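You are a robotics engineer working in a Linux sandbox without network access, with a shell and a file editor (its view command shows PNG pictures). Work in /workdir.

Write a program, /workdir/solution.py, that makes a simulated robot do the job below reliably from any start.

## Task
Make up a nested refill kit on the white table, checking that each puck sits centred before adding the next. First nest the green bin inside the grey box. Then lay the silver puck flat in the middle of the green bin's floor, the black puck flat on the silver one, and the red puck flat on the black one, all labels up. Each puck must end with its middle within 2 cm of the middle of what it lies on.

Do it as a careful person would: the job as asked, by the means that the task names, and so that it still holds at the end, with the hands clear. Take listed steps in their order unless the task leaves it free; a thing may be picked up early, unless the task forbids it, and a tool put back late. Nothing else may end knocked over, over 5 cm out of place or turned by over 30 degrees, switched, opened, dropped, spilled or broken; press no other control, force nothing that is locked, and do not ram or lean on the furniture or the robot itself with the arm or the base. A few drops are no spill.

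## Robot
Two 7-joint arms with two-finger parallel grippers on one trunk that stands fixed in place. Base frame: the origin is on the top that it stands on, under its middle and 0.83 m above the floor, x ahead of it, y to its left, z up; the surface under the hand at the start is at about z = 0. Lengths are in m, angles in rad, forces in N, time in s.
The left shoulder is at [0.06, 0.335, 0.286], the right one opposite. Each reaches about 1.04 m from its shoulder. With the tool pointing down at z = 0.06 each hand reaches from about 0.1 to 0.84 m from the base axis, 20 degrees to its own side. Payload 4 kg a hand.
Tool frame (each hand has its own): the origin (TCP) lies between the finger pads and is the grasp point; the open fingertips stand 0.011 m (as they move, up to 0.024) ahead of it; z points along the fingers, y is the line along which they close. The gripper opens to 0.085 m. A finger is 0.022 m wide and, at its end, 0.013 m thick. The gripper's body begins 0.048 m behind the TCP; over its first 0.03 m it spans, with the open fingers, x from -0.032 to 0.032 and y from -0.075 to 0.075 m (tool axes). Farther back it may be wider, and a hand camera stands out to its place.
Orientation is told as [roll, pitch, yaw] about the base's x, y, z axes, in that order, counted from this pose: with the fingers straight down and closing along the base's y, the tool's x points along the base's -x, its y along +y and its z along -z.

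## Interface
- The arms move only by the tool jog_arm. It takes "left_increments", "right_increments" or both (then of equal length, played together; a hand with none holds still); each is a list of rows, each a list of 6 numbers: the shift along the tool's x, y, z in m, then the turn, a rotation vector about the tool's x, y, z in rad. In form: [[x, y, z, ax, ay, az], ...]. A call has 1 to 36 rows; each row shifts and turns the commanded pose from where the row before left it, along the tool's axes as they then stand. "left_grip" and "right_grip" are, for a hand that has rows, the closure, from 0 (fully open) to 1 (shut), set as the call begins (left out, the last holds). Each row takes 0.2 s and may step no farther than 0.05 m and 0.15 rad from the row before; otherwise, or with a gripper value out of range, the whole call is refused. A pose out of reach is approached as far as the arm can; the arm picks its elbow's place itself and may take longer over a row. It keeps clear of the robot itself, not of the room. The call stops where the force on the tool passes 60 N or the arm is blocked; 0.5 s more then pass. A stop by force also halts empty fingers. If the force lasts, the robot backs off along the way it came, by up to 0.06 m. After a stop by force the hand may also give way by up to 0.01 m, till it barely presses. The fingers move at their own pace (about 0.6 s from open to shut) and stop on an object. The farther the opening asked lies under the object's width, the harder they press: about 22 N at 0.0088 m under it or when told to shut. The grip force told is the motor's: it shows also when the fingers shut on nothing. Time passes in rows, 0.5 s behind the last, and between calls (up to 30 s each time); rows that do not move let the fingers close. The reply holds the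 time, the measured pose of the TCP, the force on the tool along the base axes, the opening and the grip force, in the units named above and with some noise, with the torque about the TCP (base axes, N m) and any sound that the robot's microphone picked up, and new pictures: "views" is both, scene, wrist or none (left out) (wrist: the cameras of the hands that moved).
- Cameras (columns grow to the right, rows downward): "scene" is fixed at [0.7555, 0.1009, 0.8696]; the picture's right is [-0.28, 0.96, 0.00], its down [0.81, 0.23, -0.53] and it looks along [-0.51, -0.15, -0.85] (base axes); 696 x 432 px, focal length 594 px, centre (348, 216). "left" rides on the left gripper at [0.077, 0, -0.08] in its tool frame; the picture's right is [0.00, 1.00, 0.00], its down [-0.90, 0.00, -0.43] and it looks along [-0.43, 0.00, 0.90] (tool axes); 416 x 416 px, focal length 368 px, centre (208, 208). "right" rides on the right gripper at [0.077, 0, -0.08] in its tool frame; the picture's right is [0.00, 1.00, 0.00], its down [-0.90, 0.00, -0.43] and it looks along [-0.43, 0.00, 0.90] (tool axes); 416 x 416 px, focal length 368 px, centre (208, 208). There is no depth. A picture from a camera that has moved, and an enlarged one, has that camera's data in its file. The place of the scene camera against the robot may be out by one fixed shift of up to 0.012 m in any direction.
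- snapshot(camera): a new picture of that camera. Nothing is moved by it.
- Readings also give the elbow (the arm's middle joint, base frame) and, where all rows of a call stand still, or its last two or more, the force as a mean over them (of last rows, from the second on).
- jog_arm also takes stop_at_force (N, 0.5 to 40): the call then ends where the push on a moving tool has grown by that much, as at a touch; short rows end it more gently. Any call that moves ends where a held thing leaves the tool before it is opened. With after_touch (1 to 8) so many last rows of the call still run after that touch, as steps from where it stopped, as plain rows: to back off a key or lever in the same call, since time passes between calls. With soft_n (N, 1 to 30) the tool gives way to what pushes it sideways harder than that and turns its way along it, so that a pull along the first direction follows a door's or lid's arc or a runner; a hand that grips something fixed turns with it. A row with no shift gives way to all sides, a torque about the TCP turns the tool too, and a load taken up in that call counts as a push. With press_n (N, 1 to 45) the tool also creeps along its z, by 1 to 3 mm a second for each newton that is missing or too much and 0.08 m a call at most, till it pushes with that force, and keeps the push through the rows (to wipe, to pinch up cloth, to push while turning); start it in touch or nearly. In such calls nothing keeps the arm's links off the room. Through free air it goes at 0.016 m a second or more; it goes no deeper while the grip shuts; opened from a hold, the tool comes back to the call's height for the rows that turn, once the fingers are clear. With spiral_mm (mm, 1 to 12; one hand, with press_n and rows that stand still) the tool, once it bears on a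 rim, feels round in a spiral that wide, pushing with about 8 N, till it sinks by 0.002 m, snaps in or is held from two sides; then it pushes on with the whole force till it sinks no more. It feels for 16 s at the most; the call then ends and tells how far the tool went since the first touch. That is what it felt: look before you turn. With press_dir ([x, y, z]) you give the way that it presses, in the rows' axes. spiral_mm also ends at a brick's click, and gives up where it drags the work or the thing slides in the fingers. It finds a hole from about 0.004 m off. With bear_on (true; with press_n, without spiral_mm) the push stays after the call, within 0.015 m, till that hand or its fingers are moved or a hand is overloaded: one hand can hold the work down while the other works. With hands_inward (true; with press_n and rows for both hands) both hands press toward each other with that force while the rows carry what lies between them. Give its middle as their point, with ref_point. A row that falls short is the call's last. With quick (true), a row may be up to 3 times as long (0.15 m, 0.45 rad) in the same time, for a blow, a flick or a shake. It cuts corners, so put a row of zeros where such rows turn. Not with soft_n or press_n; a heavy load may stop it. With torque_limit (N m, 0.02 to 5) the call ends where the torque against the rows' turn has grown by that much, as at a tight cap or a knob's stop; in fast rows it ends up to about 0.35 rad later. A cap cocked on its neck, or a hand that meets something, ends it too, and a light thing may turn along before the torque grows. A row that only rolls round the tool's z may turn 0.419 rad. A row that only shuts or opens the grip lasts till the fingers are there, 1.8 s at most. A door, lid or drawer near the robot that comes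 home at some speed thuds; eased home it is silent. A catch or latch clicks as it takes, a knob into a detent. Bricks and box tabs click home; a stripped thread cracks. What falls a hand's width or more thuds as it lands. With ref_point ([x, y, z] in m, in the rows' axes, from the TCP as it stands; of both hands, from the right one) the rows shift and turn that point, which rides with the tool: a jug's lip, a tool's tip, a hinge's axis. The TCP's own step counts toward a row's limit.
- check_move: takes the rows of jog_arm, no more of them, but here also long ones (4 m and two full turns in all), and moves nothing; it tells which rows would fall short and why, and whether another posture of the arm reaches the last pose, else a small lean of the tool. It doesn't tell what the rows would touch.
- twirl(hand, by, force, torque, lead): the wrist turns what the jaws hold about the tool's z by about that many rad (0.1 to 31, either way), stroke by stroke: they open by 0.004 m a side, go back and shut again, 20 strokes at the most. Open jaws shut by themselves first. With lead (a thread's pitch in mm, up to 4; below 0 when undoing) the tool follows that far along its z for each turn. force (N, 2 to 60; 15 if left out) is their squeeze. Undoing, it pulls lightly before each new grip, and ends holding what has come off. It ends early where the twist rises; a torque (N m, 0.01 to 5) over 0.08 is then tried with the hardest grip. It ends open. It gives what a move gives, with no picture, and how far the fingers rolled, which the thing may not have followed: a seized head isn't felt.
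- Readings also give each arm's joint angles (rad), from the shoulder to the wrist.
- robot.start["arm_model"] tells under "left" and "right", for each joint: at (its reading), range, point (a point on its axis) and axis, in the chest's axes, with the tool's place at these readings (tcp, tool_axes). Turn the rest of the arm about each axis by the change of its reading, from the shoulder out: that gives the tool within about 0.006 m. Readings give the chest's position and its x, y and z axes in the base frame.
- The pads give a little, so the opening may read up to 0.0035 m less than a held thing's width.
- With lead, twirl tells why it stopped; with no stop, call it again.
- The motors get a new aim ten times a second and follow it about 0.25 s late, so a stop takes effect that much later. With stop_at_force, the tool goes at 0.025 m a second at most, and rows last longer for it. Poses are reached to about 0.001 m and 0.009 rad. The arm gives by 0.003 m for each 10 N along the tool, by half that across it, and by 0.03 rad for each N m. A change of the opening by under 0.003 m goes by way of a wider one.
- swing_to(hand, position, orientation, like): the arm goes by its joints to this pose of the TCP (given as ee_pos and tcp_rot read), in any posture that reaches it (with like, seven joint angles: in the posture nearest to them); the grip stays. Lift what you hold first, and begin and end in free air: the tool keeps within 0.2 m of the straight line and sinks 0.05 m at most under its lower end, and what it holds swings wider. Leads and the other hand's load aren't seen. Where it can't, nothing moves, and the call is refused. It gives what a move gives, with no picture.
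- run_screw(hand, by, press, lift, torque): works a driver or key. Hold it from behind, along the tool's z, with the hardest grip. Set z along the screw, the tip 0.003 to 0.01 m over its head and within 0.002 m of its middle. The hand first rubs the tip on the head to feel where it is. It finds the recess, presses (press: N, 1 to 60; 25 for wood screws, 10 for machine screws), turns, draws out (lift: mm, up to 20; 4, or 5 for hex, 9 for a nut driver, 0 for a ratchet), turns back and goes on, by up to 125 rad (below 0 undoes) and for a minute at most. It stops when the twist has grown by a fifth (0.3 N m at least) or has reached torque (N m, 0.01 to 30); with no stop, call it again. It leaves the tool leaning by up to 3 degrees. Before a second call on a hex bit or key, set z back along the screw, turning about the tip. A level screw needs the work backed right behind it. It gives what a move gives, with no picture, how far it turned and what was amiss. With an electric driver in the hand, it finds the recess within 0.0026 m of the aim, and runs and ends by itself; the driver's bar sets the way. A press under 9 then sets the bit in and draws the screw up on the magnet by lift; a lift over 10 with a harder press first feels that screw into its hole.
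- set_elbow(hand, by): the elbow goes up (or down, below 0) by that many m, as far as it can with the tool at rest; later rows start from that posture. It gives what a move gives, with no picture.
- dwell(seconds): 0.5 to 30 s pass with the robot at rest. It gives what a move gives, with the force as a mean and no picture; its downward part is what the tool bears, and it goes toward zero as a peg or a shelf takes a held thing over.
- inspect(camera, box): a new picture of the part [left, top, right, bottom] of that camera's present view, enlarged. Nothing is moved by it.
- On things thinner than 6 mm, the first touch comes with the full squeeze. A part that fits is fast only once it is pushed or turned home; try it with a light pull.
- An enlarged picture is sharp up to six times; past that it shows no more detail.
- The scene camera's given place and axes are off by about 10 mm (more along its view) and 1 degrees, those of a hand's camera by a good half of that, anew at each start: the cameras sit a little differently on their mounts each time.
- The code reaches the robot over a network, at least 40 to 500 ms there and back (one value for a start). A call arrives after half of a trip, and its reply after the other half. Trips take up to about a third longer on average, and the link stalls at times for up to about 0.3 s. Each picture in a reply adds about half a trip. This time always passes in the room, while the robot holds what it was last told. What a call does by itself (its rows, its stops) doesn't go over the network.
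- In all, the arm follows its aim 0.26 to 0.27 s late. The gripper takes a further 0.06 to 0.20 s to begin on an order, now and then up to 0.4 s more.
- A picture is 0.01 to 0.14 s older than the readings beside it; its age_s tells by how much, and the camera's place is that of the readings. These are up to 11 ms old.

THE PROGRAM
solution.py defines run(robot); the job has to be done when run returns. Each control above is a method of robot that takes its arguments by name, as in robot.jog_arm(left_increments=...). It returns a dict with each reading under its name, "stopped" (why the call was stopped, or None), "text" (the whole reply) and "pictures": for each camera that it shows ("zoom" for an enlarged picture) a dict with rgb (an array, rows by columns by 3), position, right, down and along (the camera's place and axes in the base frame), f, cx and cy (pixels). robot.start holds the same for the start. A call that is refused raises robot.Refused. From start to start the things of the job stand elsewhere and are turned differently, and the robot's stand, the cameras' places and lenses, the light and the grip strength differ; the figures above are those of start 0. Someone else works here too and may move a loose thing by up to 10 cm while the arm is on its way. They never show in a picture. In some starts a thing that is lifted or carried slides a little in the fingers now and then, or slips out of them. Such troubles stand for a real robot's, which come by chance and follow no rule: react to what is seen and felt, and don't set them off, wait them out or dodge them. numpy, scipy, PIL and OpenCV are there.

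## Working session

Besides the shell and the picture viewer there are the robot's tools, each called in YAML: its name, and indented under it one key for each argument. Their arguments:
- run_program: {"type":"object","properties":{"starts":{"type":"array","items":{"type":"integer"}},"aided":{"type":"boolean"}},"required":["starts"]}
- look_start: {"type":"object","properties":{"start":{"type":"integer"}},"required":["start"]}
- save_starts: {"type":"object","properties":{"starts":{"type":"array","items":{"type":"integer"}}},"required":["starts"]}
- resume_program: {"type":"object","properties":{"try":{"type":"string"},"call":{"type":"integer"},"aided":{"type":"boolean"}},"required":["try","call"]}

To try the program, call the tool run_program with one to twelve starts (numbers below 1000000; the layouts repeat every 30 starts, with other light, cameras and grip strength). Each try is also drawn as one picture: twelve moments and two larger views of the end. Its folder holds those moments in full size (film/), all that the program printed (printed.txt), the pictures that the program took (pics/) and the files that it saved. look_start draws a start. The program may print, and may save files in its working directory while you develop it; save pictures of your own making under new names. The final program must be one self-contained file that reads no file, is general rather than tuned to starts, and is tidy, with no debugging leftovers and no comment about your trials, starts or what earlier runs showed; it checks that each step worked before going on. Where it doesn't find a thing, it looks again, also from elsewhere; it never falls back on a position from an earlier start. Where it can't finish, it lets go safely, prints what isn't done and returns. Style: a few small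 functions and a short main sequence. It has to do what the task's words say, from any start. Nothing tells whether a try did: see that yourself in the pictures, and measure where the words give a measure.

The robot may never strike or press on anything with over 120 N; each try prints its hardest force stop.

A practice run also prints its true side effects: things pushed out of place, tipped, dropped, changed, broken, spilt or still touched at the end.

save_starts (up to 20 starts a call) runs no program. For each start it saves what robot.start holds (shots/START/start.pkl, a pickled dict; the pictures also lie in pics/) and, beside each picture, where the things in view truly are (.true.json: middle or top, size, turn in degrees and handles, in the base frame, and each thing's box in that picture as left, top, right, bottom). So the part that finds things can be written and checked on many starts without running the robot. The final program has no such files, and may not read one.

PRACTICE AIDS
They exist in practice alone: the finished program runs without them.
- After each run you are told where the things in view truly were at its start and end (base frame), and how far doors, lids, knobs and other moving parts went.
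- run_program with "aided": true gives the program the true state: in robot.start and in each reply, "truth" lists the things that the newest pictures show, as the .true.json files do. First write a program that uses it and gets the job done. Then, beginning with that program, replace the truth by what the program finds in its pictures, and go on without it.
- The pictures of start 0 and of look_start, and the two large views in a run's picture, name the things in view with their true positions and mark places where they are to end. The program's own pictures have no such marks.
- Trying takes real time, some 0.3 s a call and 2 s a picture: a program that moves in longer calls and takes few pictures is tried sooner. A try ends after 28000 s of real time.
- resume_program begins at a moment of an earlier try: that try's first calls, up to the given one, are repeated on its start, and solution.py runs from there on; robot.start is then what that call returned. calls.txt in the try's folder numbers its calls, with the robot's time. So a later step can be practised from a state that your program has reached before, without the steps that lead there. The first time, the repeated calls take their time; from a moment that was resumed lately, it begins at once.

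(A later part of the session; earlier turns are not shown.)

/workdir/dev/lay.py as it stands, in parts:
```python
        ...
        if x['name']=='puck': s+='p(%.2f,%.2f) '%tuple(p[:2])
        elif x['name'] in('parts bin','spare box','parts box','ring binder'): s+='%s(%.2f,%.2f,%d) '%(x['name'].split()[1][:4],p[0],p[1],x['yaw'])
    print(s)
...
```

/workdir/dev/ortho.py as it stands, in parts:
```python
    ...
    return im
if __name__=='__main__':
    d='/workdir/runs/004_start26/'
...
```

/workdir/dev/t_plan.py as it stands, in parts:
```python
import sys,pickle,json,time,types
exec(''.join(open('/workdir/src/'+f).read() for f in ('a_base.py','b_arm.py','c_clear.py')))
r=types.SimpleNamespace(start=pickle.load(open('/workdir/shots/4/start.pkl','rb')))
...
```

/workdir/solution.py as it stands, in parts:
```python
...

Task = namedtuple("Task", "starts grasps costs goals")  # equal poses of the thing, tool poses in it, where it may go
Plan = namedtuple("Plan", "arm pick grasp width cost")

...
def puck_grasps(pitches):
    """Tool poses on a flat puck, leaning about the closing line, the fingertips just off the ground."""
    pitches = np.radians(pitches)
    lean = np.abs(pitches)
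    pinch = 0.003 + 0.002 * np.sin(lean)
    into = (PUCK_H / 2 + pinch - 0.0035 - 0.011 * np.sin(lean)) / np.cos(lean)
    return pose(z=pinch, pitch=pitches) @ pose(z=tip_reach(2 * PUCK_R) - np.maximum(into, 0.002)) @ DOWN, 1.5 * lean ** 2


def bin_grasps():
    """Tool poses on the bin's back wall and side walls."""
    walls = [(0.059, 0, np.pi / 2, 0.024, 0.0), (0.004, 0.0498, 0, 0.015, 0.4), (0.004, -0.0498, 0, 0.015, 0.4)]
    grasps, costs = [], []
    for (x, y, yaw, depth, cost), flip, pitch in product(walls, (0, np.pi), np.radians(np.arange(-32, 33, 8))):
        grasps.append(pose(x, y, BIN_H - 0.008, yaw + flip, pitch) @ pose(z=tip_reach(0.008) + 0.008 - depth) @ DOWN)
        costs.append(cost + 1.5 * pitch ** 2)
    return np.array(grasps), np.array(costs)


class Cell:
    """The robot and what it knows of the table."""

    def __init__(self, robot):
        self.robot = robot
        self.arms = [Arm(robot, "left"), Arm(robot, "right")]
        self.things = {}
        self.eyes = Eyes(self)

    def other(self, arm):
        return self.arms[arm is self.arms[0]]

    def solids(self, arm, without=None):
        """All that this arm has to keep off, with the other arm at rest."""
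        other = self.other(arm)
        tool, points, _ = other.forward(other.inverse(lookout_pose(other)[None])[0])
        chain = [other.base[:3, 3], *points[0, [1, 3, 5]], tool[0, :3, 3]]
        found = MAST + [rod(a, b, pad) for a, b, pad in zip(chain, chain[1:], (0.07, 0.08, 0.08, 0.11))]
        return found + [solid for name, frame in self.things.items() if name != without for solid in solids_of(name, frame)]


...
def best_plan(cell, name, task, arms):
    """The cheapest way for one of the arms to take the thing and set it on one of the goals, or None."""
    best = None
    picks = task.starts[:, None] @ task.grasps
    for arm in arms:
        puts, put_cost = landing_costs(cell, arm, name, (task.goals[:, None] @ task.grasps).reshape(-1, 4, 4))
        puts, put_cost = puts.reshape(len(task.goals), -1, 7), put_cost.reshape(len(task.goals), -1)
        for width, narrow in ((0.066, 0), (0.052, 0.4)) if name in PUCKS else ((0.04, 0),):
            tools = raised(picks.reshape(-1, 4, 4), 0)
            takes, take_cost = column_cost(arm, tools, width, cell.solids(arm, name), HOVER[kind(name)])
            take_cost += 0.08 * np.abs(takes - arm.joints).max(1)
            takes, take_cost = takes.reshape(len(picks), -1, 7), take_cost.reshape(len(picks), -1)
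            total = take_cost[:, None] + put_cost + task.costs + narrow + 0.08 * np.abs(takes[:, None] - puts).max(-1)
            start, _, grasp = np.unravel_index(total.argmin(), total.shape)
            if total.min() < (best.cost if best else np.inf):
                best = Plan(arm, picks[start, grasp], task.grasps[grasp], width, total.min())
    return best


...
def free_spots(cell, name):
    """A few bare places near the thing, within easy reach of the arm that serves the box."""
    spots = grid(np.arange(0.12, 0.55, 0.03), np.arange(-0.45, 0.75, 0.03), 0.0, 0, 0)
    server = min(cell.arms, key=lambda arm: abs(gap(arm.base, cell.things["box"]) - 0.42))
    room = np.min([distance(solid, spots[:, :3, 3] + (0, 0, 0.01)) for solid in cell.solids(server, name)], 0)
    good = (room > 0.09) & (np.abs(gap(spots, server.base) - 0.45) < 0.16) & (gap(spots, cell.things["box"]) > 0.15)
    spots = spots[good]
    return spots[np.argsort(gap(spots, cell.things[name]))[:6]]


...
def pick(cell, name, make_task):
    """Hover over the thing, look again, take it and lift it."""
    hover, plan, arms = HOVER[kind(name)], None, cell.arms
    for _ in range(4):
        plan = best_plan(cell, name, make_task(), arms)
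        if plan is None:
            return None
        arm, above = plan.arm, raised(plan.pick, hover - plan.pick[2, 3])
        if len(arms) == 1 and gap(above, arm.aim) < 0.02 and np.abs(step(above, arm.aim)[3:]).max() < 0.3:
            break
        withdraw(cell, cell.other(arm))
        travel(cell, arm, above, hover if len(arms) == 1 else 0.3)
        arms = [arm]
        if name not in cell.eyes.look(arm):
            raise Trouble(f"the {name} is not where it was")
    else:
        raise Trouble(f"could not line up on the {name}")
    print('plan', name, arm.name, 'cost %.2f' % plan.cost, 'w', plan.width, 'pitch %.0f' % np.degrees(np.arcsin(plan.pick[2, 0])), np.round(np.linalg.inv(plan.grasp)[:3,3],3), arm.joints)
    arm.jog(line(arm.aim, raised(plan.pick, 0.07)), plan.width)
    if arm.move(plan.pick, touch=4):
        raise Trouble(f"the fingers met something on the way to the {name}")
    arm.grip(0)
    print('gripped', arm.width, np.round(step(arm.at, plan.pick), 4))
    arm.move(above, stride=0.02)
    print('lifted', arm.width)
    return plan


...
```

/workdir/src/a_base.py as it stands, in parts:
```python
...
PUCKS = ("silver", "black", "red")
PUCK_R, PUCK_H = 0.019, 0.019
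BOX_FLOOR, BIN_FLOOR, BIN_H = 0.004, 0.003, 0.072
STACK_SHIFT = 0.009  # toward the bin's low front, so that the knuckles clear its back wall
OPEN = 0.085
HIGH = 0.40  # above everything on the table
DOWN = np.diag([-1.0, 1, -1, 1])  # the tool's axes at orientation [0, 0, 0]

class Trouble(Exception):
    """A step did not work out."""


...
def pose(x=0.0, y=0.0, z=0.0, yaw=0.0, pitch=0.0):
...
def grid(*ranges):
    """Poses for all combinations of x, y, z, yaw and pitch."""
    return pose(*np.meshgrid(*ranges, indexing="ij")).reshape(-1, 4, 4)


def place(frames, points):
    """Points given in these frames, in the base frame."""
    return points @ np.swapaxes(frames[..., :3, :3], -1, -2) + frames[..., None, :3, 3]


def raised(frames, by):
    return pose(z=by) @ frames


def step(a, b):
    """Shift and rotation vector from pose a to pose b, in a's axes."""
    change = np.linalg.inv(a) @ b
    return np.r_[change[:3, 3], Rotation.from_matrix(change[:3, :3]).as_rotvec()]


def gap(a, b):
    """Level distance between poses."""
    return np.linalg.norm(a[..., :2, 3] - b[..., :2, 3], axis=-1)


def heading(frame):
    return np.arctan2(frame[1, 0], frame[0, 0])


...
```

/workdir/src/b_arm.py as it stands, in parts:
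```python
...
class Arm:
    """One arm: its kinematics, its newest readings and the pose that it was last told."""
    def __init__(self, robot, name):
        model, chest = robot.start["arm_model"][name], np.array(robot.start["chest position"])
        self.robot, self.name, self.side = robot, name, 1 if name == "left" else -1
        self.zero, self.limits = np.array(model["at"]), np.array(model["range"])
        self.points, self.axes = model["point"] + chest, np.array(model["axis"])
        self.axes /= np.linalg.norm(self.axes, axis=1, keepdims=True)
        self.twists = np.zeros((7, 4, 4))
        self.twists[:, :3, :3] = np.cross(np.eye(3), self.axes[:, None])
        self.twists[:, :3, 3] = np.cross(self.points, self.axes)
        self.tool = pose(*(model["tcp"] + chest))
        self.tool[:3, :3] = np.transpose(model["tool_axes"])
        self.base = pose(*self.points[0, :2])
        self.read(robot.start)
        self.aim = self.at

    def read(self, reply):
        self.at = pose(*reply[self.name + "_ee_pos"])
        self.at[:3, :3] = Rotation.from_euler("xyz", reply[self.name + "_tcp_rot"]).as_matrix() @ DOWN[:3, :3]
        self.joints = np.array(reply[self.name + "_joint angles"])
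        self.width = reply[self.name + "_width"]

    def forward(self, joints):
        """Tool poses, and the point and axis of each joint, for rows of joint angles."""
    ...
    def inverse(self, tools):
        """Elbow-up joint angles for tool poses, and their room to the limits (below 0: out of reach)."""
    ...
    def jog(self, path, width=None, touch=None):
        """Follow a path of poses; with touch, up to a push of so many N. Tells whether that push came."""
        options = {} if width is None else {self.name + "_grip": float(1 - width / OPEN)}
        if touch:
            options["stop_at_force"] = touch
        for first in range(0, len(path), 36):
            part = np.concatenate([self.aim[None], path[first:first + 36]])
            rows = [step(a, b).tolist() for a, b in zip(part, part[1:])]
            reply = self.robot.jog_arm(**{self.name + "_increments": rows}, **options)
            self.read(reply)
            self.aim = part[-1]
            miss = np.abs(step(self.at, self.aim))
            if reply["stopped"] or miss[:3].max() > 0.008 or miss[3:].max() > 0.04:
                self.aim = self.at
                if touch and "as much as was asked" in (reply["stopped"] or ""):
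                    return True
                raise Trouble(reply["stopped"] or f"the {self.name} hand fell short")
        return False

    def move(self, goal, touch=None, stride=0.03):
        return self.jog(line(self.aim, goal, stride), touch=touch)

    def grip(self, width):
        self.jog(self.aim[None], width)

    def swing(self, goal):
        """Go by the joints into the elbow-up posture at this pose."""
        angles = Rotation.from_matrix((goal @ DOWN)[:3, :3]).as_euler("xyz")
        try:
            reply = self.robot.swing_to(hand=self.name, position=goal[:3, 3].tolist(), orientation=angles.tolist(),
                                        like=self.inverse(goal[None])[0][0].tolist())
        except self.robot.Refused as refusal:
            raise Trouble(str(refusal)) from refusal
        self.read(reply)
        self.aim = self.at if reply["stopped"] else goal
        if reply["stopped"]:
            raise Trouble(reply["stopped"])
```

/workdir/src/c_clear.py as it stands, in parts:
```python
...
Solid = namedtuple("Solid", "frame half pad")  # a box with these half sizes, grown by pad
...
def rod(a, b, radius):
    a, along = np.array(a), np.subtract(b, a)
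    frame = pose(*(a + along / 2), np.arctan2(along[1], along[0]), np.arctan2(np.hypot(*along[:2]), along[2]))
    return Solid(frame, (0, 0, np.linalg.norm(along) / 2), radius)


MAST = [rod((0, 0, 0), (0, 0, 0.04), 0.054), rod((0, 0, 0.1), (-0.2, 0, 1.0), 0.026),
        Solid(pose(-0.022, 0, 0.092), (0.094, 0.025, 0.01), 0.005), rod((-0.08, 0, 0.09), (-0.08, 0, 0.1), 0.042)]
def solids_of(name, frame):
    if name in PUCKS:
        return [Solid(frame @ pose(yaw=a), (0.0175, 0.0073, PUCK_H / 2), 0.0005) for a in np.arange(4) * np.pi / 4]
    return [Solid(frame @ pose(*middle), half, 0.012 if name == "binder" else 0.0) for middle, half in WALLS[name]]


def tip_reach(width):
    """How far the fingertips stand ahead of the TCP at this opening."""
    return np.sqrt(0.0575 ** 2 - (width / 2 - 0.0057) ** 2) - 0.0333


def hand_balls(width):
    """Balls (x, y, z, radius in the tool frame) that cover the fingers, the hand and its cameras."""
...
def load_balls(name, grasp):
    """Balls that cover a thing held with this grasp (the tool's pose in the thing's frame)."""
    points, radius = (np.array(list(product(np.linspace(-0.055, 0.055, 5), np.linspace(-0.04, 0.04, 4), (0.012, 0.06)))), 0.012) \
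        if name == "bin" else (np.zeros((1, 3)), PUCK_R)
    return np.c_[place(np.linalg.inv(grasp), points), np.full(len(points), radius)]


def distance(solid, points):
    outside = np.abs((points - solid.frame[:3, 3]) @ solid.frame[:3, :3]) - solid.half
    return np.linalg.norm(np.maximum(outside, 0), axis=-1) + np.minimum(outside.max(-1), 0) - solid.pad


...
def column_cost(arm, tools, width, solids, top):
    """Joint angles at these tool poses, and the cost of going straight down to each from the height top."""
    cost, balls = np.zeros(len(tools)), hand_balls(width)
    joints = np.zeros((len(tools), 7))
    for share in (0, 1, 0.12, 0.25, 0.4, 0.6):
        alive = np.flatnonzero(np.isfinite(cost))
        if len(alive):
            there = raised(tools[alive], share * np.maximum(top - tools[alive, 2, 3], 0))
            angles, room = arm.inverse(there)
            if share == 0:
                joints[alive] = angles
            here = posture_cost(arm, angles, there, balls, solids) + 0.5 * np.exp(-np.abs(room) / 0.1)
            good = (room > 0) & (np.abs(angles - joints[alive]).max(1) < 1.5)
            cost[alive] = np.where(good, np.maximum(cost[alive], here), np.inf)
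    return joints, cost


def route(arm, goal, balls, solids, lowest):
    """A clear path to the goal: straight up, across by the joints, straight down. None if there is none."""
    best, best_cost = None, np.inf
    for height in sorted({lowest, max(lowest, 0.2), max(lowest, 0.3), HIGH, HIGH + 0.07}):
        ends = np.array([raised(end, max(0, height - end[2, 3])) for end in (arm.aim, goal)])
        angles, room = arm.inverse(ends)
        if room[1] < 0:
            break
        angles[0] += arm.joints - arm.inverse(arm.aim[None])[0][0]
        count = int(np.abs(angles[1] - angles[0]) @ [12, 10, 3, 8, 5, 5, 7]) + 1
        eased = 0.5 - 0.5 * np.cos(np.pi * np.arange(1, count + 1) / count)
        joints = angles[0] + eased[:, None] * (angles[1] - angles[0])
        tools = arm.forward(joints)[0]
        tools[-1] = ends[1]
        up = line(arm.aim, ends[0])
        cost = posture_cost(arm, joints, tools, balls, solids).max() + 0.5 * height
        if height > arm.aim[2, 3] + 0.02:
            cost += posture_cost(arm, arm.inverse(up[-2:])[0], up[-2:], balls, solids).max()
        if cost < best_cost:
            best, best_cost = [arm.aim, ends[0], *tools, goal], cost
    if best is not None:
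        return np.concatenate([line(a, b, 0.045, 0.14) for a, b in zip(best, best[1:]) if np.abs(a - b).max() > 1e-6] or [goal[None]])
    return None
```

```bash
cd /workdir; cat > src/e_job.py <<'E'


# ---------------------------------------------------------------- planning

Task = namedtuple("Task", "starts grasps costs goals")  # like poses of the thing, tool poses in it, where it may go
Plan = namedtuple("Plan", "arm pick grasp width cost")
Load = namedtuple("Load", "arm name grasp origin")

TURNS = np.radians(np.arange(0, 360, 12))
LOW = 0.07  # the last look is taken from this far above


class Cell:
    """The robot and what it knows of the table."""

    def __init__(self, robot):
        self.robot = robot
        self.arms = [Arm(robot, "left"), Arm(robot, "right")]
        self.things, self.bumps, self.load = {}, [], None
        self.eyes = Eyes(self)

    def other(self, arm):
        return self.arms[arm is self.arms[0]]

    def solids(self, arm, without=None):
        """All that this arm has to keep off, with the other arm at rest."""
        other = self.other(arm)
        tool, points, _ = other.forward(other.inverse(lookout_pose(other, other.rest)[None])[0])
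        chain = [other.base[:3, 3], *points[0, [1, 3, 5]], tool[0, :3, 3]]
        found = MAST + self.bumps + [rod(*link) for link in zip(chain, chain[1:], (0.07, 0.08, 0.08, 0.11))]
        return found + [solid for name, frame in self.things.items() if name != without for solid in solids_of(name, frame)]


def lookout_pose(arm, bearing):
    """High and close to the shoulder, the camera looking out."""
    return arm.base @ pose(yaw=bearing) @ pose(0.17, 0, HIGH + 0.03, 0.4 * arm.side) @ DOWN


def hovering(name, tool):
    return raised(tool, HANDLING[name].hover - tool[2, 3])


def puck_grasps(pitches):
    """Tool poses on a flat puck, leaning about the closing line, the fingertips just off the ground."""
    pitches = np.radians(pitches)
    lean = np.abs(pitches)
    pinch = 0.003 + 0.002 * np.sin(lean)
    into = (PUCK_H / 2 + pinch - 0.0035 - 0.011 * np.sin(lean)) / np.cos(lean)
    return pose(z=pinch, pitch=pitches) @ pose(z=tip_reach(2 * PUCK_R) - np.maximum(into, 0.002)) @ DOWN, 1.5 * lean ** 2


def bin_grasps():
    """Tool poses on the bin's back wall and side walls."""
    walls = [(0.059, 0, np.pi / 2, 0.024, 0.0), (0.004, 0.0498, 0, 0.015, 0.6), (0.004, -0.0498, 0, 0.015, 0.6)]
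    grasps, costs = [], []
    for (x, y, yaw, depth, cost), flip, pitch in product(walls, (0, np.pi), np.radians(np.arange(-32, 33, 8))):
        grasps.append(pose(x, y, BIN_H - 0.008, yaw + flip, pitch) @ pose(z=tip_reach(0.008) + 0.008 - depth) @ DOWN)
        costs.append(cost + 1.5 * pitch ** 2)
    return np.array(grasps), np.array(costs)


def landing_costs(cell, arm, name, tools):
    return column_cost(arm, tools, HANDLING[name].release, cell.solids(arm, name), HANDLING[name].hover)


def best_plan(cell, name, task, arms):
    """The cheapest way for one of the arms to take the thing and set it on one of the goals, or None."""
    plans, picks, puts = [], task.starts[:, None] @ task.grasps, task.goals[:, None] @ task.grasps
    for arm in arms:
        put_joints, put_cost = landing_costs(cell, arm, name, puts)
        for narrower, width in enumerate(HANDLING[name].openings):
            joints, cost = column_cost(arm, picks, width, cell.solids(arm, name), HANDLING[name].hover)
            cost += 0.08 * np.abs(joints - arm.joints).max(-1) + task.costs + 0.4 * narrower
            total = cost[:, None] + put_cost + 0.08 * np.abs(joints[:, None] - put_joints).max(-1)
            start, _, grasp = np.unravel_index(total.argmin(), total.shape)
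            plans.append(Plan(arm, picks[start, grasp], task.grasps[grasp], width, total.min()))
    return min((plan for plan in plans if plan.cost < np.inf), key=lambda plan: plan.cost, default=None)


def goals_of(cell, name):
    """The poses in which the thing lies as asked."""
    under = cell.things[BASES[name]]
    if name == "bin":
        return under @ grid(0, 0, BOX_FLOOR, (np.pi / 2, -np.pi / 2), 0)
    if name == "silver":
        return under @ grid(-STACK_SHIFT, 0, BIN_FLOOR + PUCK_H / 2, TURNS, 0)
    return raised(grid(*under[:3, 3], heading(cell.things["bin"]) + TURNS, 0), PUCK_H)


def free_spots(cell, name):
    """A few bare places near the thing, within easy reach of the arm that serves the box."""
    spots = grid(np.arange(0.12, 0.5, 0.03), np.arange(-0.45, 0.75, 0.03), 0.0, 0, 0)
    server = min(cell.arms, key=lambda arm: abs(gap(arm.base, cell.things["box"]) - 0.42))
    room = np.min([distance(solid, spots[:, :3, 3] + (0, 0, 0.01)) for solid in cell.solids(server, name)], 0)
    good = (room > 0.09) & (np.abs(gap(spots, server.base) - 0.45) < 0.16) & (gap(spots, cell.things["box"]) > 0.15)
    spots = spots[good]
    return spots[np.argsort(gap(spots, cell.things[name]))[:6]]


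def task_for(cell, name, spots=None):
    """How the thing may be taken, and set where it belongs or else on one of the spots."""
    frame = cell.things[name]
    if spots is None:
        goals = goals_of(cell, name)
    else:
        goals = (spots[:, None] @ grid(0, 0, 0 if name == "bin" else PUCK_H / 2, TURNS[::4], 0)).reshape(-1, 4, 4)
    if name == "bin":
        return Task(frame[None], *bin_grasps(), goals)
    return Task(grid(*frame[:3, 3], TURNS, 0), *puck_grasps(np.arange(-32, 33, 8)), goals)


# ---------------------------------------------------------------- actions

def travel(cell, arm, goal):
    balls, name = hand_balls(arm.width), None
    if cell.load and cell.load.arm is arm:
        name = cell.load.name
        balls = np.r_[balls, load_balls(name, cell.load.grasp)]
    path = route(arm, goal, balls, cell.solids(arm, name))
    if path is None:
        raise Trouble(f"there is no clear way for the {arm.name} hand")
    arm.jog(path)
    arm.lift_elbow()


def go_to_lookout(cell, arm, bearing):
    goal = lookout_pose(arm, bearing)
    if arm.aim[2, 3] < HIGH - 0.01:
        x, y = (arm.aim - arm.base)[:2, 3]
        travel(cell, arm, lookout_pose(arm, np.clip(np.arctan2(y, x), *arm.bearings)) @ pose(z=0.02))
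    if np.abs(step(arm.aim, goal)).max() > 0.01:
        arm.swing(goal)


def search(cell, names, views):
    """Look from one lookout after another till all these things have been seen."""
    missing = set(names)
    for arm, bearing in views:
        go_to_lookout(cell, cell.other(arm), cell.other(arm).rest if cell.other(arm).aim[2, 3] < HIGH else None) if cell.other(arm).aim[2, 3] < HIGH else None
        go_to_lookout(cell, arm, bearing)
        missing -= cell.eyes.look(arm)
        if not missing:
            return missing
    return missing


def lined_up(a, b):
    return gap(a, b) < 0.015 and np.abs(step(a, b)[3:]).max() < 0.25


def approach(cell, arm, name, needed, aim):
    """Come down over the pose that aim() gives from the newest look, till the things stay where they were seen."""
    tool = aim()
    for _ in range(5):
        travel(cell, arm, hovering(name, tool))
        if needed not in cell.eyes.look(arm):
            raise Trouble(f"the {needed} is not where it was")
        tool = aim()
        if lined_up(hovering(name, tool), arm.aim):
            before = cell.things[needed]
            arm.move(raised(tool, LOW))
            if needed in cell.eyes.look(arm) and gap(before, cell.things[needed]) < 0.006:
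                return tool
            arm.move(hovering(name, tool))
    raise Trouble(f"the hand could not line up on the {needed}")


def pick(cell, name, arm, make_task):
    plans = []

    def aim():
        plans.append(best_plan(cell, name, make_task(), [arm]))
        if not plans[-1]:
            raise Trouble(f"the {name} cannot be taken where it lies")
        if abs(arm.width - plans[-1].width) > 0.004:
            arm.grip(plans[-1].width)
        return plans[-1].pick

    tool = approach(cell, arm, name, name, aim)
    plan = plans[-1]
    print('plan', name, arm.name, 'cost %.2f' % plan.cost, 'w', plan.width, 'pitch %.0f' % np.degrees(np.arcsin(plan.pick[2, 0])), np.round(plan.grasp[:3,3],3), arm.joints)
    if arm.move(tool, touch=4):
        raise Trouble(f"the fingers met something on the way to the {name}")
    cell.eyes.look(arm)
    arm.grip(0)
    cell.load = Load(arm, name, plan.grasp, tool)
    print('gripped', arm.width, np.round(step(arm.at, plan.pick), 4))
    check_hold(cell)
    arm.move(hovering(name, tool), stride=0.02)
    check_hold(cell)


def holding(cell):
    low, high = HANDLING[cell.load.name].held
    return low < cell.load.arm.width < high


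def check_hold(cell):
    if not holding(cell):
        raise Trouble(f"the {cell.load.name} is not in the fingers")


def set_down(cell, goals, needed):
    arm, name = cell.load[:2]

    def aim():
        check_hold(cell)
        tools = goals() @ cell.load.grasp
        joints, cost = landing_costs(cell, arm, name, tools)
        cost += 0.08 * np.abs(joints - arm.joints).max(1)
        if cost.min() == np.inf:
            raise Trouble(f"there is no room to set the {name} down")
        return tools[cost.argmin()]

    for _ in range(3):
        if needed:
            tool = approach(cell, arm, name, needed, aim)
        else:
            tool = aim()
            travel(cell, arm, hovering(name, tool))
            arm.move(raised(tool, LOW))
        touched = arm.move(raised(tool, -0.008), touch=4)
        print('touch', touched, np.round(step(tool, arm.at), 4), arm.width, arm.joints)
        if touched and arm.at[2, 3] < tool[2, 3] + 0.012:
            return release(cell)
        arm.move(hovering(name, tool))
    raise Trouble(f"the {name} did not come to rest where it should")


def release(cell):
    arm, name, grasp, _ = cell.load
    cell.eyes.look(arm)
    cell.things[name] = arm.at @ np.linalg.inv(grasp)
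    arm.grip(HANDLING[name].release)
    cell.load = None
    arm.move(hovering(name, arm.aim))


def transfer(cell, name, spots=None):
    """Carry the thing to where it belongs, or to one of the spots. Tells whether an arm could."""
    plan = best_plan(cell, name, task_for(cell, name, spots), cell.arms)
    if plan:
        other = cell.other(plan.arm)
        go_to_lookout(cell, other, other.rest)
        pick(cell, name, plan.arm, lambda: task_for(cell, name, spots))
        set_down(cell, lambda: task_for(cell, name, spots).goals, None if spots is not None else "box" if name == "bin" else "bin")
        if name not in cell.eyes.look(plan.arm):
            raise Trouble(f"the {name} is not where it was put")
    return plan


def put_back(cell):
    """Empty the hand without dropping anything."""
    cell.load.arm.grip(0)
    arm, name, _, origin = cell.load
    if holding(cell):
        travel(cell, arm, hovering(name, origin))
        arm.move(raised(origin, -0.008), touch=4)
        release(cell)
    else:
        cell.load = None
        arm.grip(HANDLING[name].release)


def sits(cell, name):
    """Whether the thing lies centred on what it belongs on."""
    frame, under = cell.things[name], cell.things[BASES[name]]
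    if name == "bin":
        corners = place(np.linalg.inv(under) @ frame, np.array(list(product((-0.052, 0.055), (-0.05, 0.05), [0]))))
        return np.all(np.abs(corners[:, :2]) < (0.07, 0.1))
    level = abs(frame[2, 3] - goals_of(cell, name)[0, 2, 3]) < 0.008
    return level and frame[2, 2] > 0.9 and gap(frame, under) < (0.016 if name == "silver" else 0.011)


def views_near(cell, frame):
    views = [(arm, bearing) for arm in cell.arms for bearing in np.linspace(*arm.bearings, 6)]
    return sorted(views, key=lambda view: gap(lookout_pose(*view) @ pose(-0.17), frame))


def run(robot):
    cell = Cell(robot)
    left, right = cell.arms
    for arm in cell.arms:
        arm.move(raised(arm.aim, HIGH + 0.01 - arm.aim[2, 3]))
    search(cell, ["x"], [(right, 0.7), (right, right.rest), (left, -0.6), (left, 0.2), (left, left.rest)])
    cell.eyes.look(None)
    for attempt in range(10):
        name = next((name for name in BASES if not sits(cell, name)), None)
        if name is None:
            break
        try:
            if not transfer(cell, name):
                print('ASIDE', name)
                if not transfer(cell, name, free_spots(cell, name)):
                    print('NO PLAN', name)
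                    break
        except Trouble as trouble:
            print('TROUBLE', trouble)
            try:
                robot.dwell(seconds=1.0)
                if cell.load:
                    put_back(cell)
                for arm in cell.arms:
                    if arm.aim[2, 3] < HIGH - 0.02:
                        arm.move(raised(arm.aim, max(0.005, HANDLING[name].hover - arm.aim[2, 3])))
                        if name not in cell.eyes.look(arm):
                            search(cell, [name], views_near(cell, cell.things[name]))
            except Trouble as trouble:
                print('TROUBLE2', trouble)
    for arm in cell.arms:
        go_to_lookout(cell, arm, arm.rest)
    cell.eyes.look(None)
    print('END', {name: (bool(sits(cell, name)), round(float(gap(cell.things[name], cell.things[BASES[name]])), 4)) for name in BASES})
E
python - <<'E'
import re
p='/workdir/src/e_job.py'; s=open(p).read()
s=s.replace("""        go_to_lookout(cell, cell.other(arm), cell.other(arm).rest if cell.other(arm).aim[2, 3] < HIGH else None) if cell.other(arm).aim[2, 3] < HIGH else None
""","""        other = cell.other(arm)
        if other.aim[2, 3] < HIGH:
            go_to_lookout(cell, other, other.rest)
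""")
open(p,'w').write(s)
p='/workdir/src/a_base.py'; s=open(p).read()
s=s.replace('''PUCK_R, PUCK_H''','''BASES = {"bin": "box", "silver": "bin", "black": "silver", "red": "black"}  # what goes on what, in this order
PUCK_R, PUCK_H''',1)
s=s.replace('''

class Trouble''','''
Handling = namedtuple("Handling", "hover openings held release")  # the TCP's height when passing, and grip widths
HANDLING = {"bin": Handling(0.21, (0.04,), (0.0005, 0.02), 0.024)}
HANDLING.update(dict.fromkeys(PUCKS, Handling(0.15, (0.066, 0.052), (0.015, 0.044), 0.045)))


class Trouble''',1)
open(p,'w').write(s)
p='/workdir/src/b_arm.py'; s=open(p).read()
s=s.replace('''        self.read(robot.start)
''','''        self.bearings, self.rest = ((-1.9, 1.9), 1.0) if name == "left" else ((-0.5, 1.9), -0.2)
        self.read(robot.start)
''',1)
s=s.replace('''    def swing(''','''    def lift_elbow(self):
        if abs(self.joints[2]) > 0.35:
            before = self.joints
            reply = self.robot.set_elbow(hand=self.name, by=0.2)
            self.read(reply)
            print('elbow', before, self.joints, np.round(step(self.at, self.aim), 4), reply['stopped'])

    def swing(''',1)
open(p,'w').write(s)
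p='/workdir/src/c_clear.py'; s=open(p).read()
s=s.replace('''    cost, balls = np.zeros(len(tools)), hand_balls(width)
    joints = np.zeros((len(tools), 7))
''','''    shape, tools = tools.shape[:-2], tools.reshape(-1, 4, 4)
    joints, cost, balls = np.zeros((len(tools), 7)), np.zeros(len(tools)), hand_balls(width)
''').replace("    return joints, cost\n","    return joints.reshape(shape + (7,)), cost.reshape(shape)\n")
s=s.replace("def route(arm, goal, balls, solids, lowest):","def route(arm, goal, balls, solids):")
s=s.replace("""    for height in sorted({lowest, max(lowest, 0.2), max(lowest, 0.3), HIGH, HIGH + 0.07}):""","""    for height in (0.15, 0.21, 0.3, HIGH, HIGH + 0.07):""")
open(p,'w').write(s)
E
cat > src/d_truth.py <<'E'
import pickle
class Eyes:
    def __init__(self, cell):
        self.cell = cell; self.n = 0; self.last = {}
        self.take(cell.robot.start['truth'], None)
    def take(self, truth, held):
        th = self.cell.things; seen = set(); out = {}
        pk = [x for x in truth if x['name'] == 'puck']
        if len(pk) == 3: names = PUCKS
        else:
            from itertools import permutations, combinations
            where = {n: (self.cell.load.arm.at if n == held else th.get(n, pose(9, 9))) for n in PUCKS}
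            names = min(combinations(PUCKS, len(pk)), key=lambda c: sum(min(0.15, np.linalg.norm(where[n][:3, 3] - p['centre'])) for n, p in zip(c, pk)))
        for n, p in zip(names, pk): out[n] = pose(*p['centre'][:2], p['foot_top_z'][0] + PUCK_H / 2); out[n + '_tilt'] = p['tilt']
        for x in truth:
            if x['name'] == 'parts bin': out['bin'] = pose(*x['centre'][:2], x['foot_top_z'][0], np.radians(x['yaw'])); out['bin_tilt'] = x['tilt']
            if x['name'] == 'parts box': out['box'] = pose(*x['centre'][:2], 0, np.radians(x['yaw']))
            if x['name'] == 'spare box': out['box'] = pose(*x['top'][:2], 0, np.radians(x['yaw']))
            if x['name'] == 'ring binder': out['binder'] = pose(*x['centre'][:2], 0, np.radians(x['yaw'] + 90))
        for n, f in out.items():
            if '_' in n: continue
            if n != held:
                if n in th and gap(th[n], f) > 0.004: print('MOVED', n, np.round(th[n][:3, 3], 3), np.round(f[:3, 3], 3), round(np.degrees(heading(th[n]))), round(np.degrees(heading(f))), 'tilt', out.get(n + '_tilt'), 'view', self.n, [np.round(a.at[:3, 3], 3) for a in self.cell.arms])
                th[n] = f; seen.add(n)
        return seen, out
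    def look(self, arm):
        name = arm.name if arm else 'scene'
        load = self.cell.load; held = load.name if load else None
        r = self.cell.robot.snapshot(camera=name)
        seen, out = self.take(r['truth'], held)
        if held and held in out and arm is load.arm:
            want = arm.at @ np.linalg.inv(load.grasp)
            d = arm.at[:3, :3].T @ (out[held][:3, 3] - want[:3, 3])
            if np.abs(d).max() > 0.003 or out[held + '_tilt'] > 2: print('held', held, 'view', self.n, np.round(d, 4), 'tilt', out[held + '_tilt'], 'yaw', round(np.degrees(heading(out[held]) - heading(want))), arm.width)
        if 'pictures' in r: pickle.dump(dict(cam=name, pic=r['pictures'][name], truth=r['truth'], known=dict(self.cell.things), out=out, held=held, grasp=load.grasp if load else None, arms=[(a.at, a.joints, a.width) for a in self.cell.arms]), open(f'v{self.n:03d}.pkl', 'wb'))
        self.n += 1
        return seen
E
cat > dev/mock.py <<'E'
"""Kinematic stand-in for the robot, for checking the planner offline."""
import sys,pickle,json,time,types,io,contextlib,traceback
SRC=''.join(open('/workdir/src/'+f).read() for f in ('a_base.py','b_arm.py','c_clear.py','d_truth.py','e_job.py'))
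exec(compile(SRC,'sol','exec'))
class Mock:
    class Refused(Exception): pass
    def __init__(s,n,seed=None):
        s.start=pickle.load(open(f'/workdir/shots/{n}/start.pkl','rb')); s.t=0; s.obj={}; s.held=None; s.minroom=(9,''); s.rng=np.random.default_rng(seed)
        t=json.load(open(f'/workdir/shots/{n}/pics/000_scene.true.json'))
        for c in('left','right'):
            for x in json.load(open(f'/workdir/shots/{n}/pics/000_{c}.true.json')):
                if x['name']!='puck' and not any(y['name']==x['name'] for y in t): t.append(x)
        for nm,p in zip(PUCKS,[x for x in t if x['name']=='puck']): s.obj[nm]=pose(*p['centre'][:2],PUCK_H/2)
        s.extra=[]
        for x in t:
            p=x.get('centre',x.get('top')); a=np.radians(x.get('yaw',0))
            if x['name']=='parts bin': s.obj['bin']=pose(*p[:2],0,a)
            elif x['name'] in('parts box','spare box'): s.obj['box']=pose(*p[:2],0,a)
            elif x['name']=='ring binder': s.obj['binder']=pose(*p[:2],0,a+np.pi/2)
            elif x['name']!='puck' and len(x['size'])==3: s.extra.append((x['name'],Solid(pose(*p,a),np.array(x['size'])/2,0)))
        if seed is not None:
            nm=s.rng.choice(['bin','box',*PUCKS]); rad={'bin':.08,'box':.12}
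            for _ in range(200):
                a=s.rng.uniform(0,6.3); d=s.rng.uniform(.04,.1); f=pose(d*np.cos(a),d*np.sin(a))@s.obj[nm]@pose(yaw=s.rng.uniform(-.3,.3))
                pts=place(f,np.array([[x,y,0.] for x in np.linspace(-1,1,5) for y in np.linspace(-1,1,5)])*{'bin':(.065,.052,0),'box':(.07,.1,0)}.get(nm,(.016,.016,0))); pts[:,2]=0.012
                sol=MAST[:1]+[rod((.06,y,0),(.06,y,.2),.05) for y in(-.33,.33)]+[e for _,e in s.extra]+[q for k,g in s.obj.items() if k!=nm for q in solids_of(k,g)]
                if min(distance(q,pts).min() for q in sol)>0.02 and pts[:,0].min()>-0.03 and (nm=='box' or gap(f,s.obj['box'])>0.09) and (nm=='bin' or gap(f,s.obj['bin'])>0.07): s.obj[nm]=f; s.moved=nm; break
        s.arm={h:Arm(s,h) for h in('left','right')}
        s.start['truth']=s.truth()
    def truth(s):
        o=[]
        for k in('bin','box',*PUCKS,'binder'):
            if k not in s.obj: continue
            f=s.obj[k]; o.append(dict(name={'bin':'parts bin','box':'parts box','binder':'ring binder'}.get(k,'puck'),centre=list(f[:3,3]),yaw=np.degrees(heading(f))-90*(k=='binder'),tilt=0,foot_top_z=[f[2,3]-PUCK_H/2*(k in PUCKS),0]))
        return o
    def reply(s,stopped=None):
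        r=dict(stopped=stopped,t=s.t,truth=s.truth())
        for h,a in s.arm.items():
            T=a.forward(a.joints[None])[0][0]
            r[h+'_ee_pos']=T[:3,3]; r[h+'_tcp_rot']=Rotation.from_matrix((T@DOWN)[:3,:3]).as_euler('xyz'); r[h+'_joint angles']=a.joints.copy(); r[h+'_width']=a.width
        return r
    def check(s,a,what):
        T,P,_=a.forward(a.joints[None]); b=hand_balls(max(a.width,0.003))
        if s.held and s.held[0] is a: s.obj[s.held[1]]=T[0]@s.held[2]
        pts=place(T[0],b[:,:3]); rad=b[:,3]
        sh=np.linspace(0,1,6)[:,None]; lk=np.r_[P[0,3]+sh*(P[0,5]-P[0,3]),P[0,3]+sh*(P[0,1]-P[0,3])]
        pts=np.r_[pts,lk]; rad=np.r_[rad,np.full(12,0.045)]
        for k,q in [('mast',m) for m in MAST]+s.extra+[('binder',q) for q in (solids_of('binder',s.obj['binder']) if 'binder' in s.obj else [])]:
            r=(distance(q,pts)-rad).min()
            if r<s.minroom[0]: s.minroom=(round(r,3),f'{k} {a.name} {what} t={s.t:.0f}')
    def servo(s,a,goal,null=0):
        for i in range(8):
            T,P,A=a.forward(a.joints[None]); T,P,A=T[0],P[0],A[0]
            e=np.r_[goal[:3,3]-T[:3,3],Rotation.from_matrix(goal[:3,:3]@T[:3,:3].T).as_rotvec()]
            if np.abs(e).max()<2e-4: break
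            J=np.c_[np.cross(A,T[:3,3]-P),A].T
            for _ in range(2):
                dq=J.T@np.linalg.solve(J@J.T+1e-5*np.eye(6),e); q=a.joints+dq
                bad=(q<a.limits[:,0])|(q>a.limits[:,1])
                if not bad.any(): break
                J[:,bad]=0
            a.joints=np.clip(a.joints+dq/max(1,np.abs(dq).max()/.2),*a.limits.T)
    def support(s,k):
        f=s.obj[k]; z=0
        if gap(f,s.obj['box'])<0.06: z=BOX_FLOOR
        if k in PUCKS:
            if gap(f,s.obj['bin'])<0.04: z=s.obj['bin'][2,3]+BIN_FLOOR
            for o in PUCKS:
                if o!=k and gap(f,s.obj[o])<0.02: z=max(z,s.obj[o][2,3]+PUCK_H/2)
            z+=PUCK_H/2
        return z
    def jog_arm(s,stop_at_force=None,**kw):
        h='left' if 'left_increments' in kw else 'right'; a=s.arm[h]; s.t+=0.9
        if h+'_grip' in kw:
            w=OPEN*(1-kw[h+'_grip']); s.t+=0.6
            if w<0.001:
                if not s.held:
                    k=min((k for k in BASES),key=lambda k:np.linalg.norm(s.obj[k][:3,3]+(0,0,0.06*(k=='bin'))-a.aim[:3,3]-0.015*a.aim[:3,2])-0.055*(k=='bin'))
                    s.held=(a,k,np.linalg.inv(a.aim)@s.obj[k])
                a.width=0.011 if s.held[1]=='bin' else 0.038
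            else:
                a.width=w
                if s.held and s.held[0] is a: k=s.held[1]; s.held=None; s.obj[k][2,3]=s.support(k)
        for r in kw[h+'_increments']:
            r=np.array(r); assert np.linalg.norm(r[:3])<=0.05 and np.linalg.norm(r[3:])<=0.15
            D=pose(*r[:3]); D[:3,:3]=Rotation.from_rotvec(r[3:]).as_matrix(); a.aim=a.aim@D
            s.t+=max(0.2,np.linalg.norm(r[:3])/0.025 if stop_at_force else 0)
            hit=0
            if s.held and s.held[0] is a:
                s.obj[s.held[1]]=a.aim@s.held[2]; hit=s.support(s.held[1])-s.obj[s.held[1]][2,3]
                if hit>0.002: a.aim=raised(a.aim,hit)
            s.servo(a,a.aim); s.check(a,'jog')
            if hit>0.002: return s.reply('as much as was asked')
        return s.reply()
    def swing_to(s,hand,position,orientation,like):
        a=s.arm[hand]; q0=a.joints; g=pose(*position); g[:3,:3]=Rotation.from_euler('xyz',orientation).as_matrix()@DOWN[:3,:3]
        s.t+=1+2.6*np.abs(like-q0).max()
        for u in np.linspace(0,1,20): a.joints=q0+u*(np.array(like)-q0); s.check(a,'swing')
        a.aim=g; return s.reply()
    def set_elbow(s,hand,by):
        a=s.arm[hand]; a.joints=a.inverse(a.aim[None])[0][0]; s.t+=2; return s.reply()
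    def snapshot(s,camera): s.t+=0.4; return s.reply()
    def dwell(s,seconds): s.t+=seconds; return s.reply()
def one(arg):
    n,seed=arg; t=time.time(); m=Mock(n,seed); buf=io.StringIO()
    with contextlib.redirect_stdout(buf):
        try: run(m)
        except Exception: print('CRASH',traceback.format_exc()[-700:])
    L=buf.getvalue().splitlines()
    brief=' '.join(f"{l.split()[1]}:{l.split()[2][0]}/{l.split()[4]}/p{l.split()[8]}" for l in L if l.startswith('plan'))
    bad=[l for l in L if l.startswith(('TROUBLE','NO PLAN','ASIDE'))]
    ok=L and L[-1].startswith('END') and 'False' not in L[-1]
    return f"{n:2d} {seed} {getattr(m,'moved','')} {'ok' if ok else 'FAIL'} T={m.t:.0f} cpu={time.time()-t:.0f} {m.minroom} {brief} {sorted(set(bad)) or ''}"+('\n'+'\n'.join(L) if 'v' in sys.argv or any('CRASH' in l for l in L) else '')
if __name__=='__main__':
    from multiprocessing import Pool
    jobs=[(n,sd) for sd in eval(sys.argv[2]) for n in eval(sys.argv[1])]
    with Pool(2) as p:
        for r in p.imap(one,jobs): print(r,flush=True)
E
export OMP_NUM_THREADS=1 OPENBLAS_NUM_THREADS=1; python dev/mock.py "[0,4]" "[None]" v
```

```text
multiprocessing.pool.RemoteTraceback: 
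"""
Traceback (most recent call last):
  File "/workdir/dev/mock.py", line 105, in one
    n,seed=arg; t=time.time(); m=Mock(n,seed); buf=io.StringIO()
                                 ~~~~^^^^^^^^
  File "/workdir/dev/mock.py", line 12, in __init__
    if x['name']!='puck' and not any(y['name']==x['name'] for y in t): t.append(x)
       ~^^^^^^^^
TypeError: string indices must be integers, not 'str'
"""

The above exception was the direct cause of the following exception:

Traceback (most recent call last):
  File "/workdir/dev/mock.py", line 118, in <module>
    for r in p.imap(one,jobs): print(r,flush=True)
             ~~~~~~^^^^^^^^^^
TypeError: string indices must be integers, not 'str'
```

```bash
cd /workdir; python - <<'E'
p='dev/mock.py'; s=open(p).read()
s=s.replace("_scene.true.json'))","_scene.true.json'))['things']").replace("000_{c}.true.json')):","000_{c}.true.json'))['things']:")
open(p,'w').write(s)
E
export OMP_NUM_THREADS=1 OPENBLAS_NUM_THREADS=1; python dev/mock.py "[0,4]" "[None]" v
```

```text
 0 None  ok T=219 cpu=22 (np.float64(0.036), 'binder left jog t=120') bin:r/0.53/p0 silver:r/2.01/p0 black:l/3.14/p-16 red:r/2.29/p-16 
elbow [ 0.9454531   0.79685321 -0.44780683  1.04311935  0.32183693  1.36429532
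  1.73415945] [ 1.14290634e+00  7.52021998e-01  0.00000000e+00  1.05528032e+00
 -6.05320822e-05  1.33422341e+00  1.92891089e+00] [-0.  0.  0.  0.  0.  0.] None
plan bin right cost 0.53 w 0.04 pitch 0 [0.059 0.    0.072] [ 1.14255944e+00  8.08942131e-01 -7.13046874e-04  1.16951751e+00
  4.97611096e-04  1.16306627e+00  1.92855240e+00]
gripped 0.011 [-0.  0. -0.  0.  0.  0.]
elbow [ 1.65327626  0.32910078  0.43205749  1.81993321 -0.15893743  1.02645995
  0.04530273] [ 1.32468660e+00  3.18717372e-01  0.00000000e+00  1.80800639e+00
 -7.83465571e-05  1.01480199e+00 -1.20340047e-01] [ 0. -0.  0. -0. -0.  0.] None
touch True [-0.  0.  0.  0.  0. -0.] 0.011 [ 1.32521066e+00  5.50838053e-01  7.22903536e-04  1.98638276e+00
 -7.81038121e-04  6.04305066e-01 -1.19654228e-01]
elbow [ 0.65765769  0.67832279  0.41019809  1.45253964 -0.28925646  1.07055032
 -0.39880899] [ 4.18092664e-01  6.59563982e-01  0.00000000e+00  1.44101936e+00
 -7.21072752e-05  1.04094242e+00 -6.27472971e-01] [ 0.  0.  0.  0. -0. -0.] None
plan silver right cost 2.01 w 0.066 pitch 0 [0.    0.    0.017] [ 4.18221749e-01  7.31771508e-01  2.16546021e-04  1.50108131e+00
 -2.61770570e-04  9.08672873e-01 -6.27318386e-01]
gripped 0.038 [ 0. -0.  0. -0. -0.  0.]
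elbow [ 0.86511232  0.43908635 -0.3922952   1.90183243  0.21945414  0.84234916
 -0.27126671] [ 1.15353224e+00  4.03750403e-01  0.00000000e+00  1.91259855e+00
 -9.05982819e-05  8.25176820e-01 -5.38884003e-02] [-0.  0.  0.  0.  0. -0.] None
touch True [ 0. -0. -0.  0.  0.  0.] 0.038 [ 1.15433122e+00  6.44086667e-01  1.11734698e-03  2.02309905e+00
 -1.60959580e-03  4.74340645e-01 -5.24304628e-02]
elbow [ 1.11273077  0.75600064 -0.84226605  1.60294585  0.87369741  1.23108836
  0.90989998] [1.60673562 0.58847953 0.         1.6238878  0.341227   0.96753662
 1.33477054] [ 0. -0.  0. -0.  0. -0.] None
plan black left cost 3.14 w 0.066 pitch -16 [-0.004  0.     0.019] [1.61750352 0.66830118 0.01670071 1.67761224 0.3650041  0.83930403
 1.28620648]
gripped 0.038 [-0. -0.  0. -0. -0. -0.]
touch True [-0.  0.  0. -0.  0.  0.] 0.038 [ 1.40067871  0.65966421  0.30613682  1.9586763  -0.07755521  0.79672043
  0.55186007]
plan red right cost 2.29 w 0.066 pitch -16 [-0.004  0.     0.019] [-0.21896771  0.44655668 -0.03953415  2.15618066  0.09150528  0.81626799
  0.10897224]
gripped 0.038 [ 0. -0. -0.  0. -0. -0.]
elbow [ 0.83417527  0.63160426 -0.42878472  1.62009511  0.16926333  1.20930349
 -0.41274484] [ 1.1052081   0.58479516  0.          1.63177281 -0.06325719  1.19876983
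 -0.18394994] [ 0. -0. -0. -0. -0.  0.] None
touch True [-0.  0.  0.  0.  0. -0.] 0.038 [ 1.10409661  0.70892203 -0.00172512  1.70359967 -0.06867957  1.00317896
 -0.17050374]
END {'bin': (True, 0.0), 'silver': (True, 0.009), 'black': (True, 0.0), 'red': (True, 0.0)}
 4 None  ok T=235 cpu=22 (np.float64(0.016), 'binder left jog t=46') bin:l/0.73/p-16 silver:r/2.05/p0 black:l/3.19/p-16 red:r/2.34/p-16 
elbow [-0.50123509  0.35685405 -0.82103973  1.93892641  0.33512452  1.2559511
  0.06485037] [0.13284294 0.2461151  0.         1.95915448 0.11789671 1.19611309
 0.35074359] [ 0.  0. -0.  0.  0.  0.] None
plan bin left cost 0.73 w 0.04 pitch -16 [ 0.059 -0.002  0.072] [0.13589819 0.36811621 0.00392603 2.0662688  0.13175445 0.96858521
 0.32009907]
gripped 0.011 [ 0. -0. -0. -0.  0. -0.]
elbow [ 0.75639996  0.325054   -0.45253093  1.88827632  0.29645277  1.22212096
  0.38384264] [1.10797352 0.28701526 0.         1.90041564 0.17349643 1.18877348
 0.5361495 ] [ 0. -0. -0. -0. -0. -0.] None
touch True [-0.  0.  0.  0. -0.  0.] 0.011 [1.12303544 0.54481628 0.02050755 2.07261271 0.21912047 0.76491168
 0.4469945 ]
elbow [ 0.28595095  0.33700277 -0.40393111  2.06589183  0.18725622  0.77283804
  0.87128538] [6.05708476e-01 3.04145308e-01 0.00000000e+00 2.07698879e+00
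 4.75199285e-05 7.60431433e-01 1.06975328e+00] [ 0. -0.  0.  0.  0. -0.] None
plan silver right cost 2.05 w 0.066 pitch 0 [0.    0.    0.017] [ 0.67017729  0.42022613  0.08383413  2.14908935 -0.06284869  0.57445277
  0.71581022]
gripped 0.038 [ 0.  0.  0. -0. -0.  0.]
touch True [-0.  0. -0.  0.  0. -0.] 0.038 [ 1.31480155  0.69344103  0.01394926  1.8900198  -0.01679096  0.55821383
  0.01917807]
elbow [ 0.94422921  0.69819563 -0.72258575  1.63224308  0.36527045  1.25374173
 -0.51016896] [ 1.38584154  0.57483408  0.          1.6507169  -0.03816271  1.19339886
 -0.11010363] [ 0.  0. -0.  0.  0.  0.] None
plan black left cost 3.19 w 0.066 pitch -16 [-0.004  0.     0.019] [ 1.38554806e+00  6.56585725e-01 -4.50687168e-04  1.70413298e+00
 -4.04251896e-02  1.05832640e+00 -1.04472519e-01]
gripped 0.038 [ 0.  0. -0.  0. -0. -0.]
touch True [-0. -0.  0.  0. -0.  0.] 0.038 [ 1.30771226  0.54435463 -0.0484871   2.2390496   0.35842955  0.60735126
  0.36961289]
plan red right cost 2.34 w 0.066 pitch -16 [-0.004  0.     0.019] [-0.0280765   0.42632632 -0.21598072  2.22061439  0.13618802  0.78842582
 -0.08207898]
gripped 0.038 [ 0. -0.  0.  0.  0. -0.]
elbow [ 1.01912855  0.74819044 -0.62728397  1.48088535  0.46718372  1.34618995
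 -0.01992613] [1.37628289 0.6535429  0.         1.49740372 0.10004919 1.25507469
 0.30780594] [ 0. -0.  0. -0.  0. -0.] None
touch True [-0. -0. -0. -0.  0. -0.] 0.038 [1.37866805 0.76721187 0.00393622 1.56909476 0.10554771 1.07048018
 0.2893527 ]
END {'bin': (True, 0.0), 'silver': (True, 0.009), 'black': (True, 0.0), 'red': (True, 0.0)}
```

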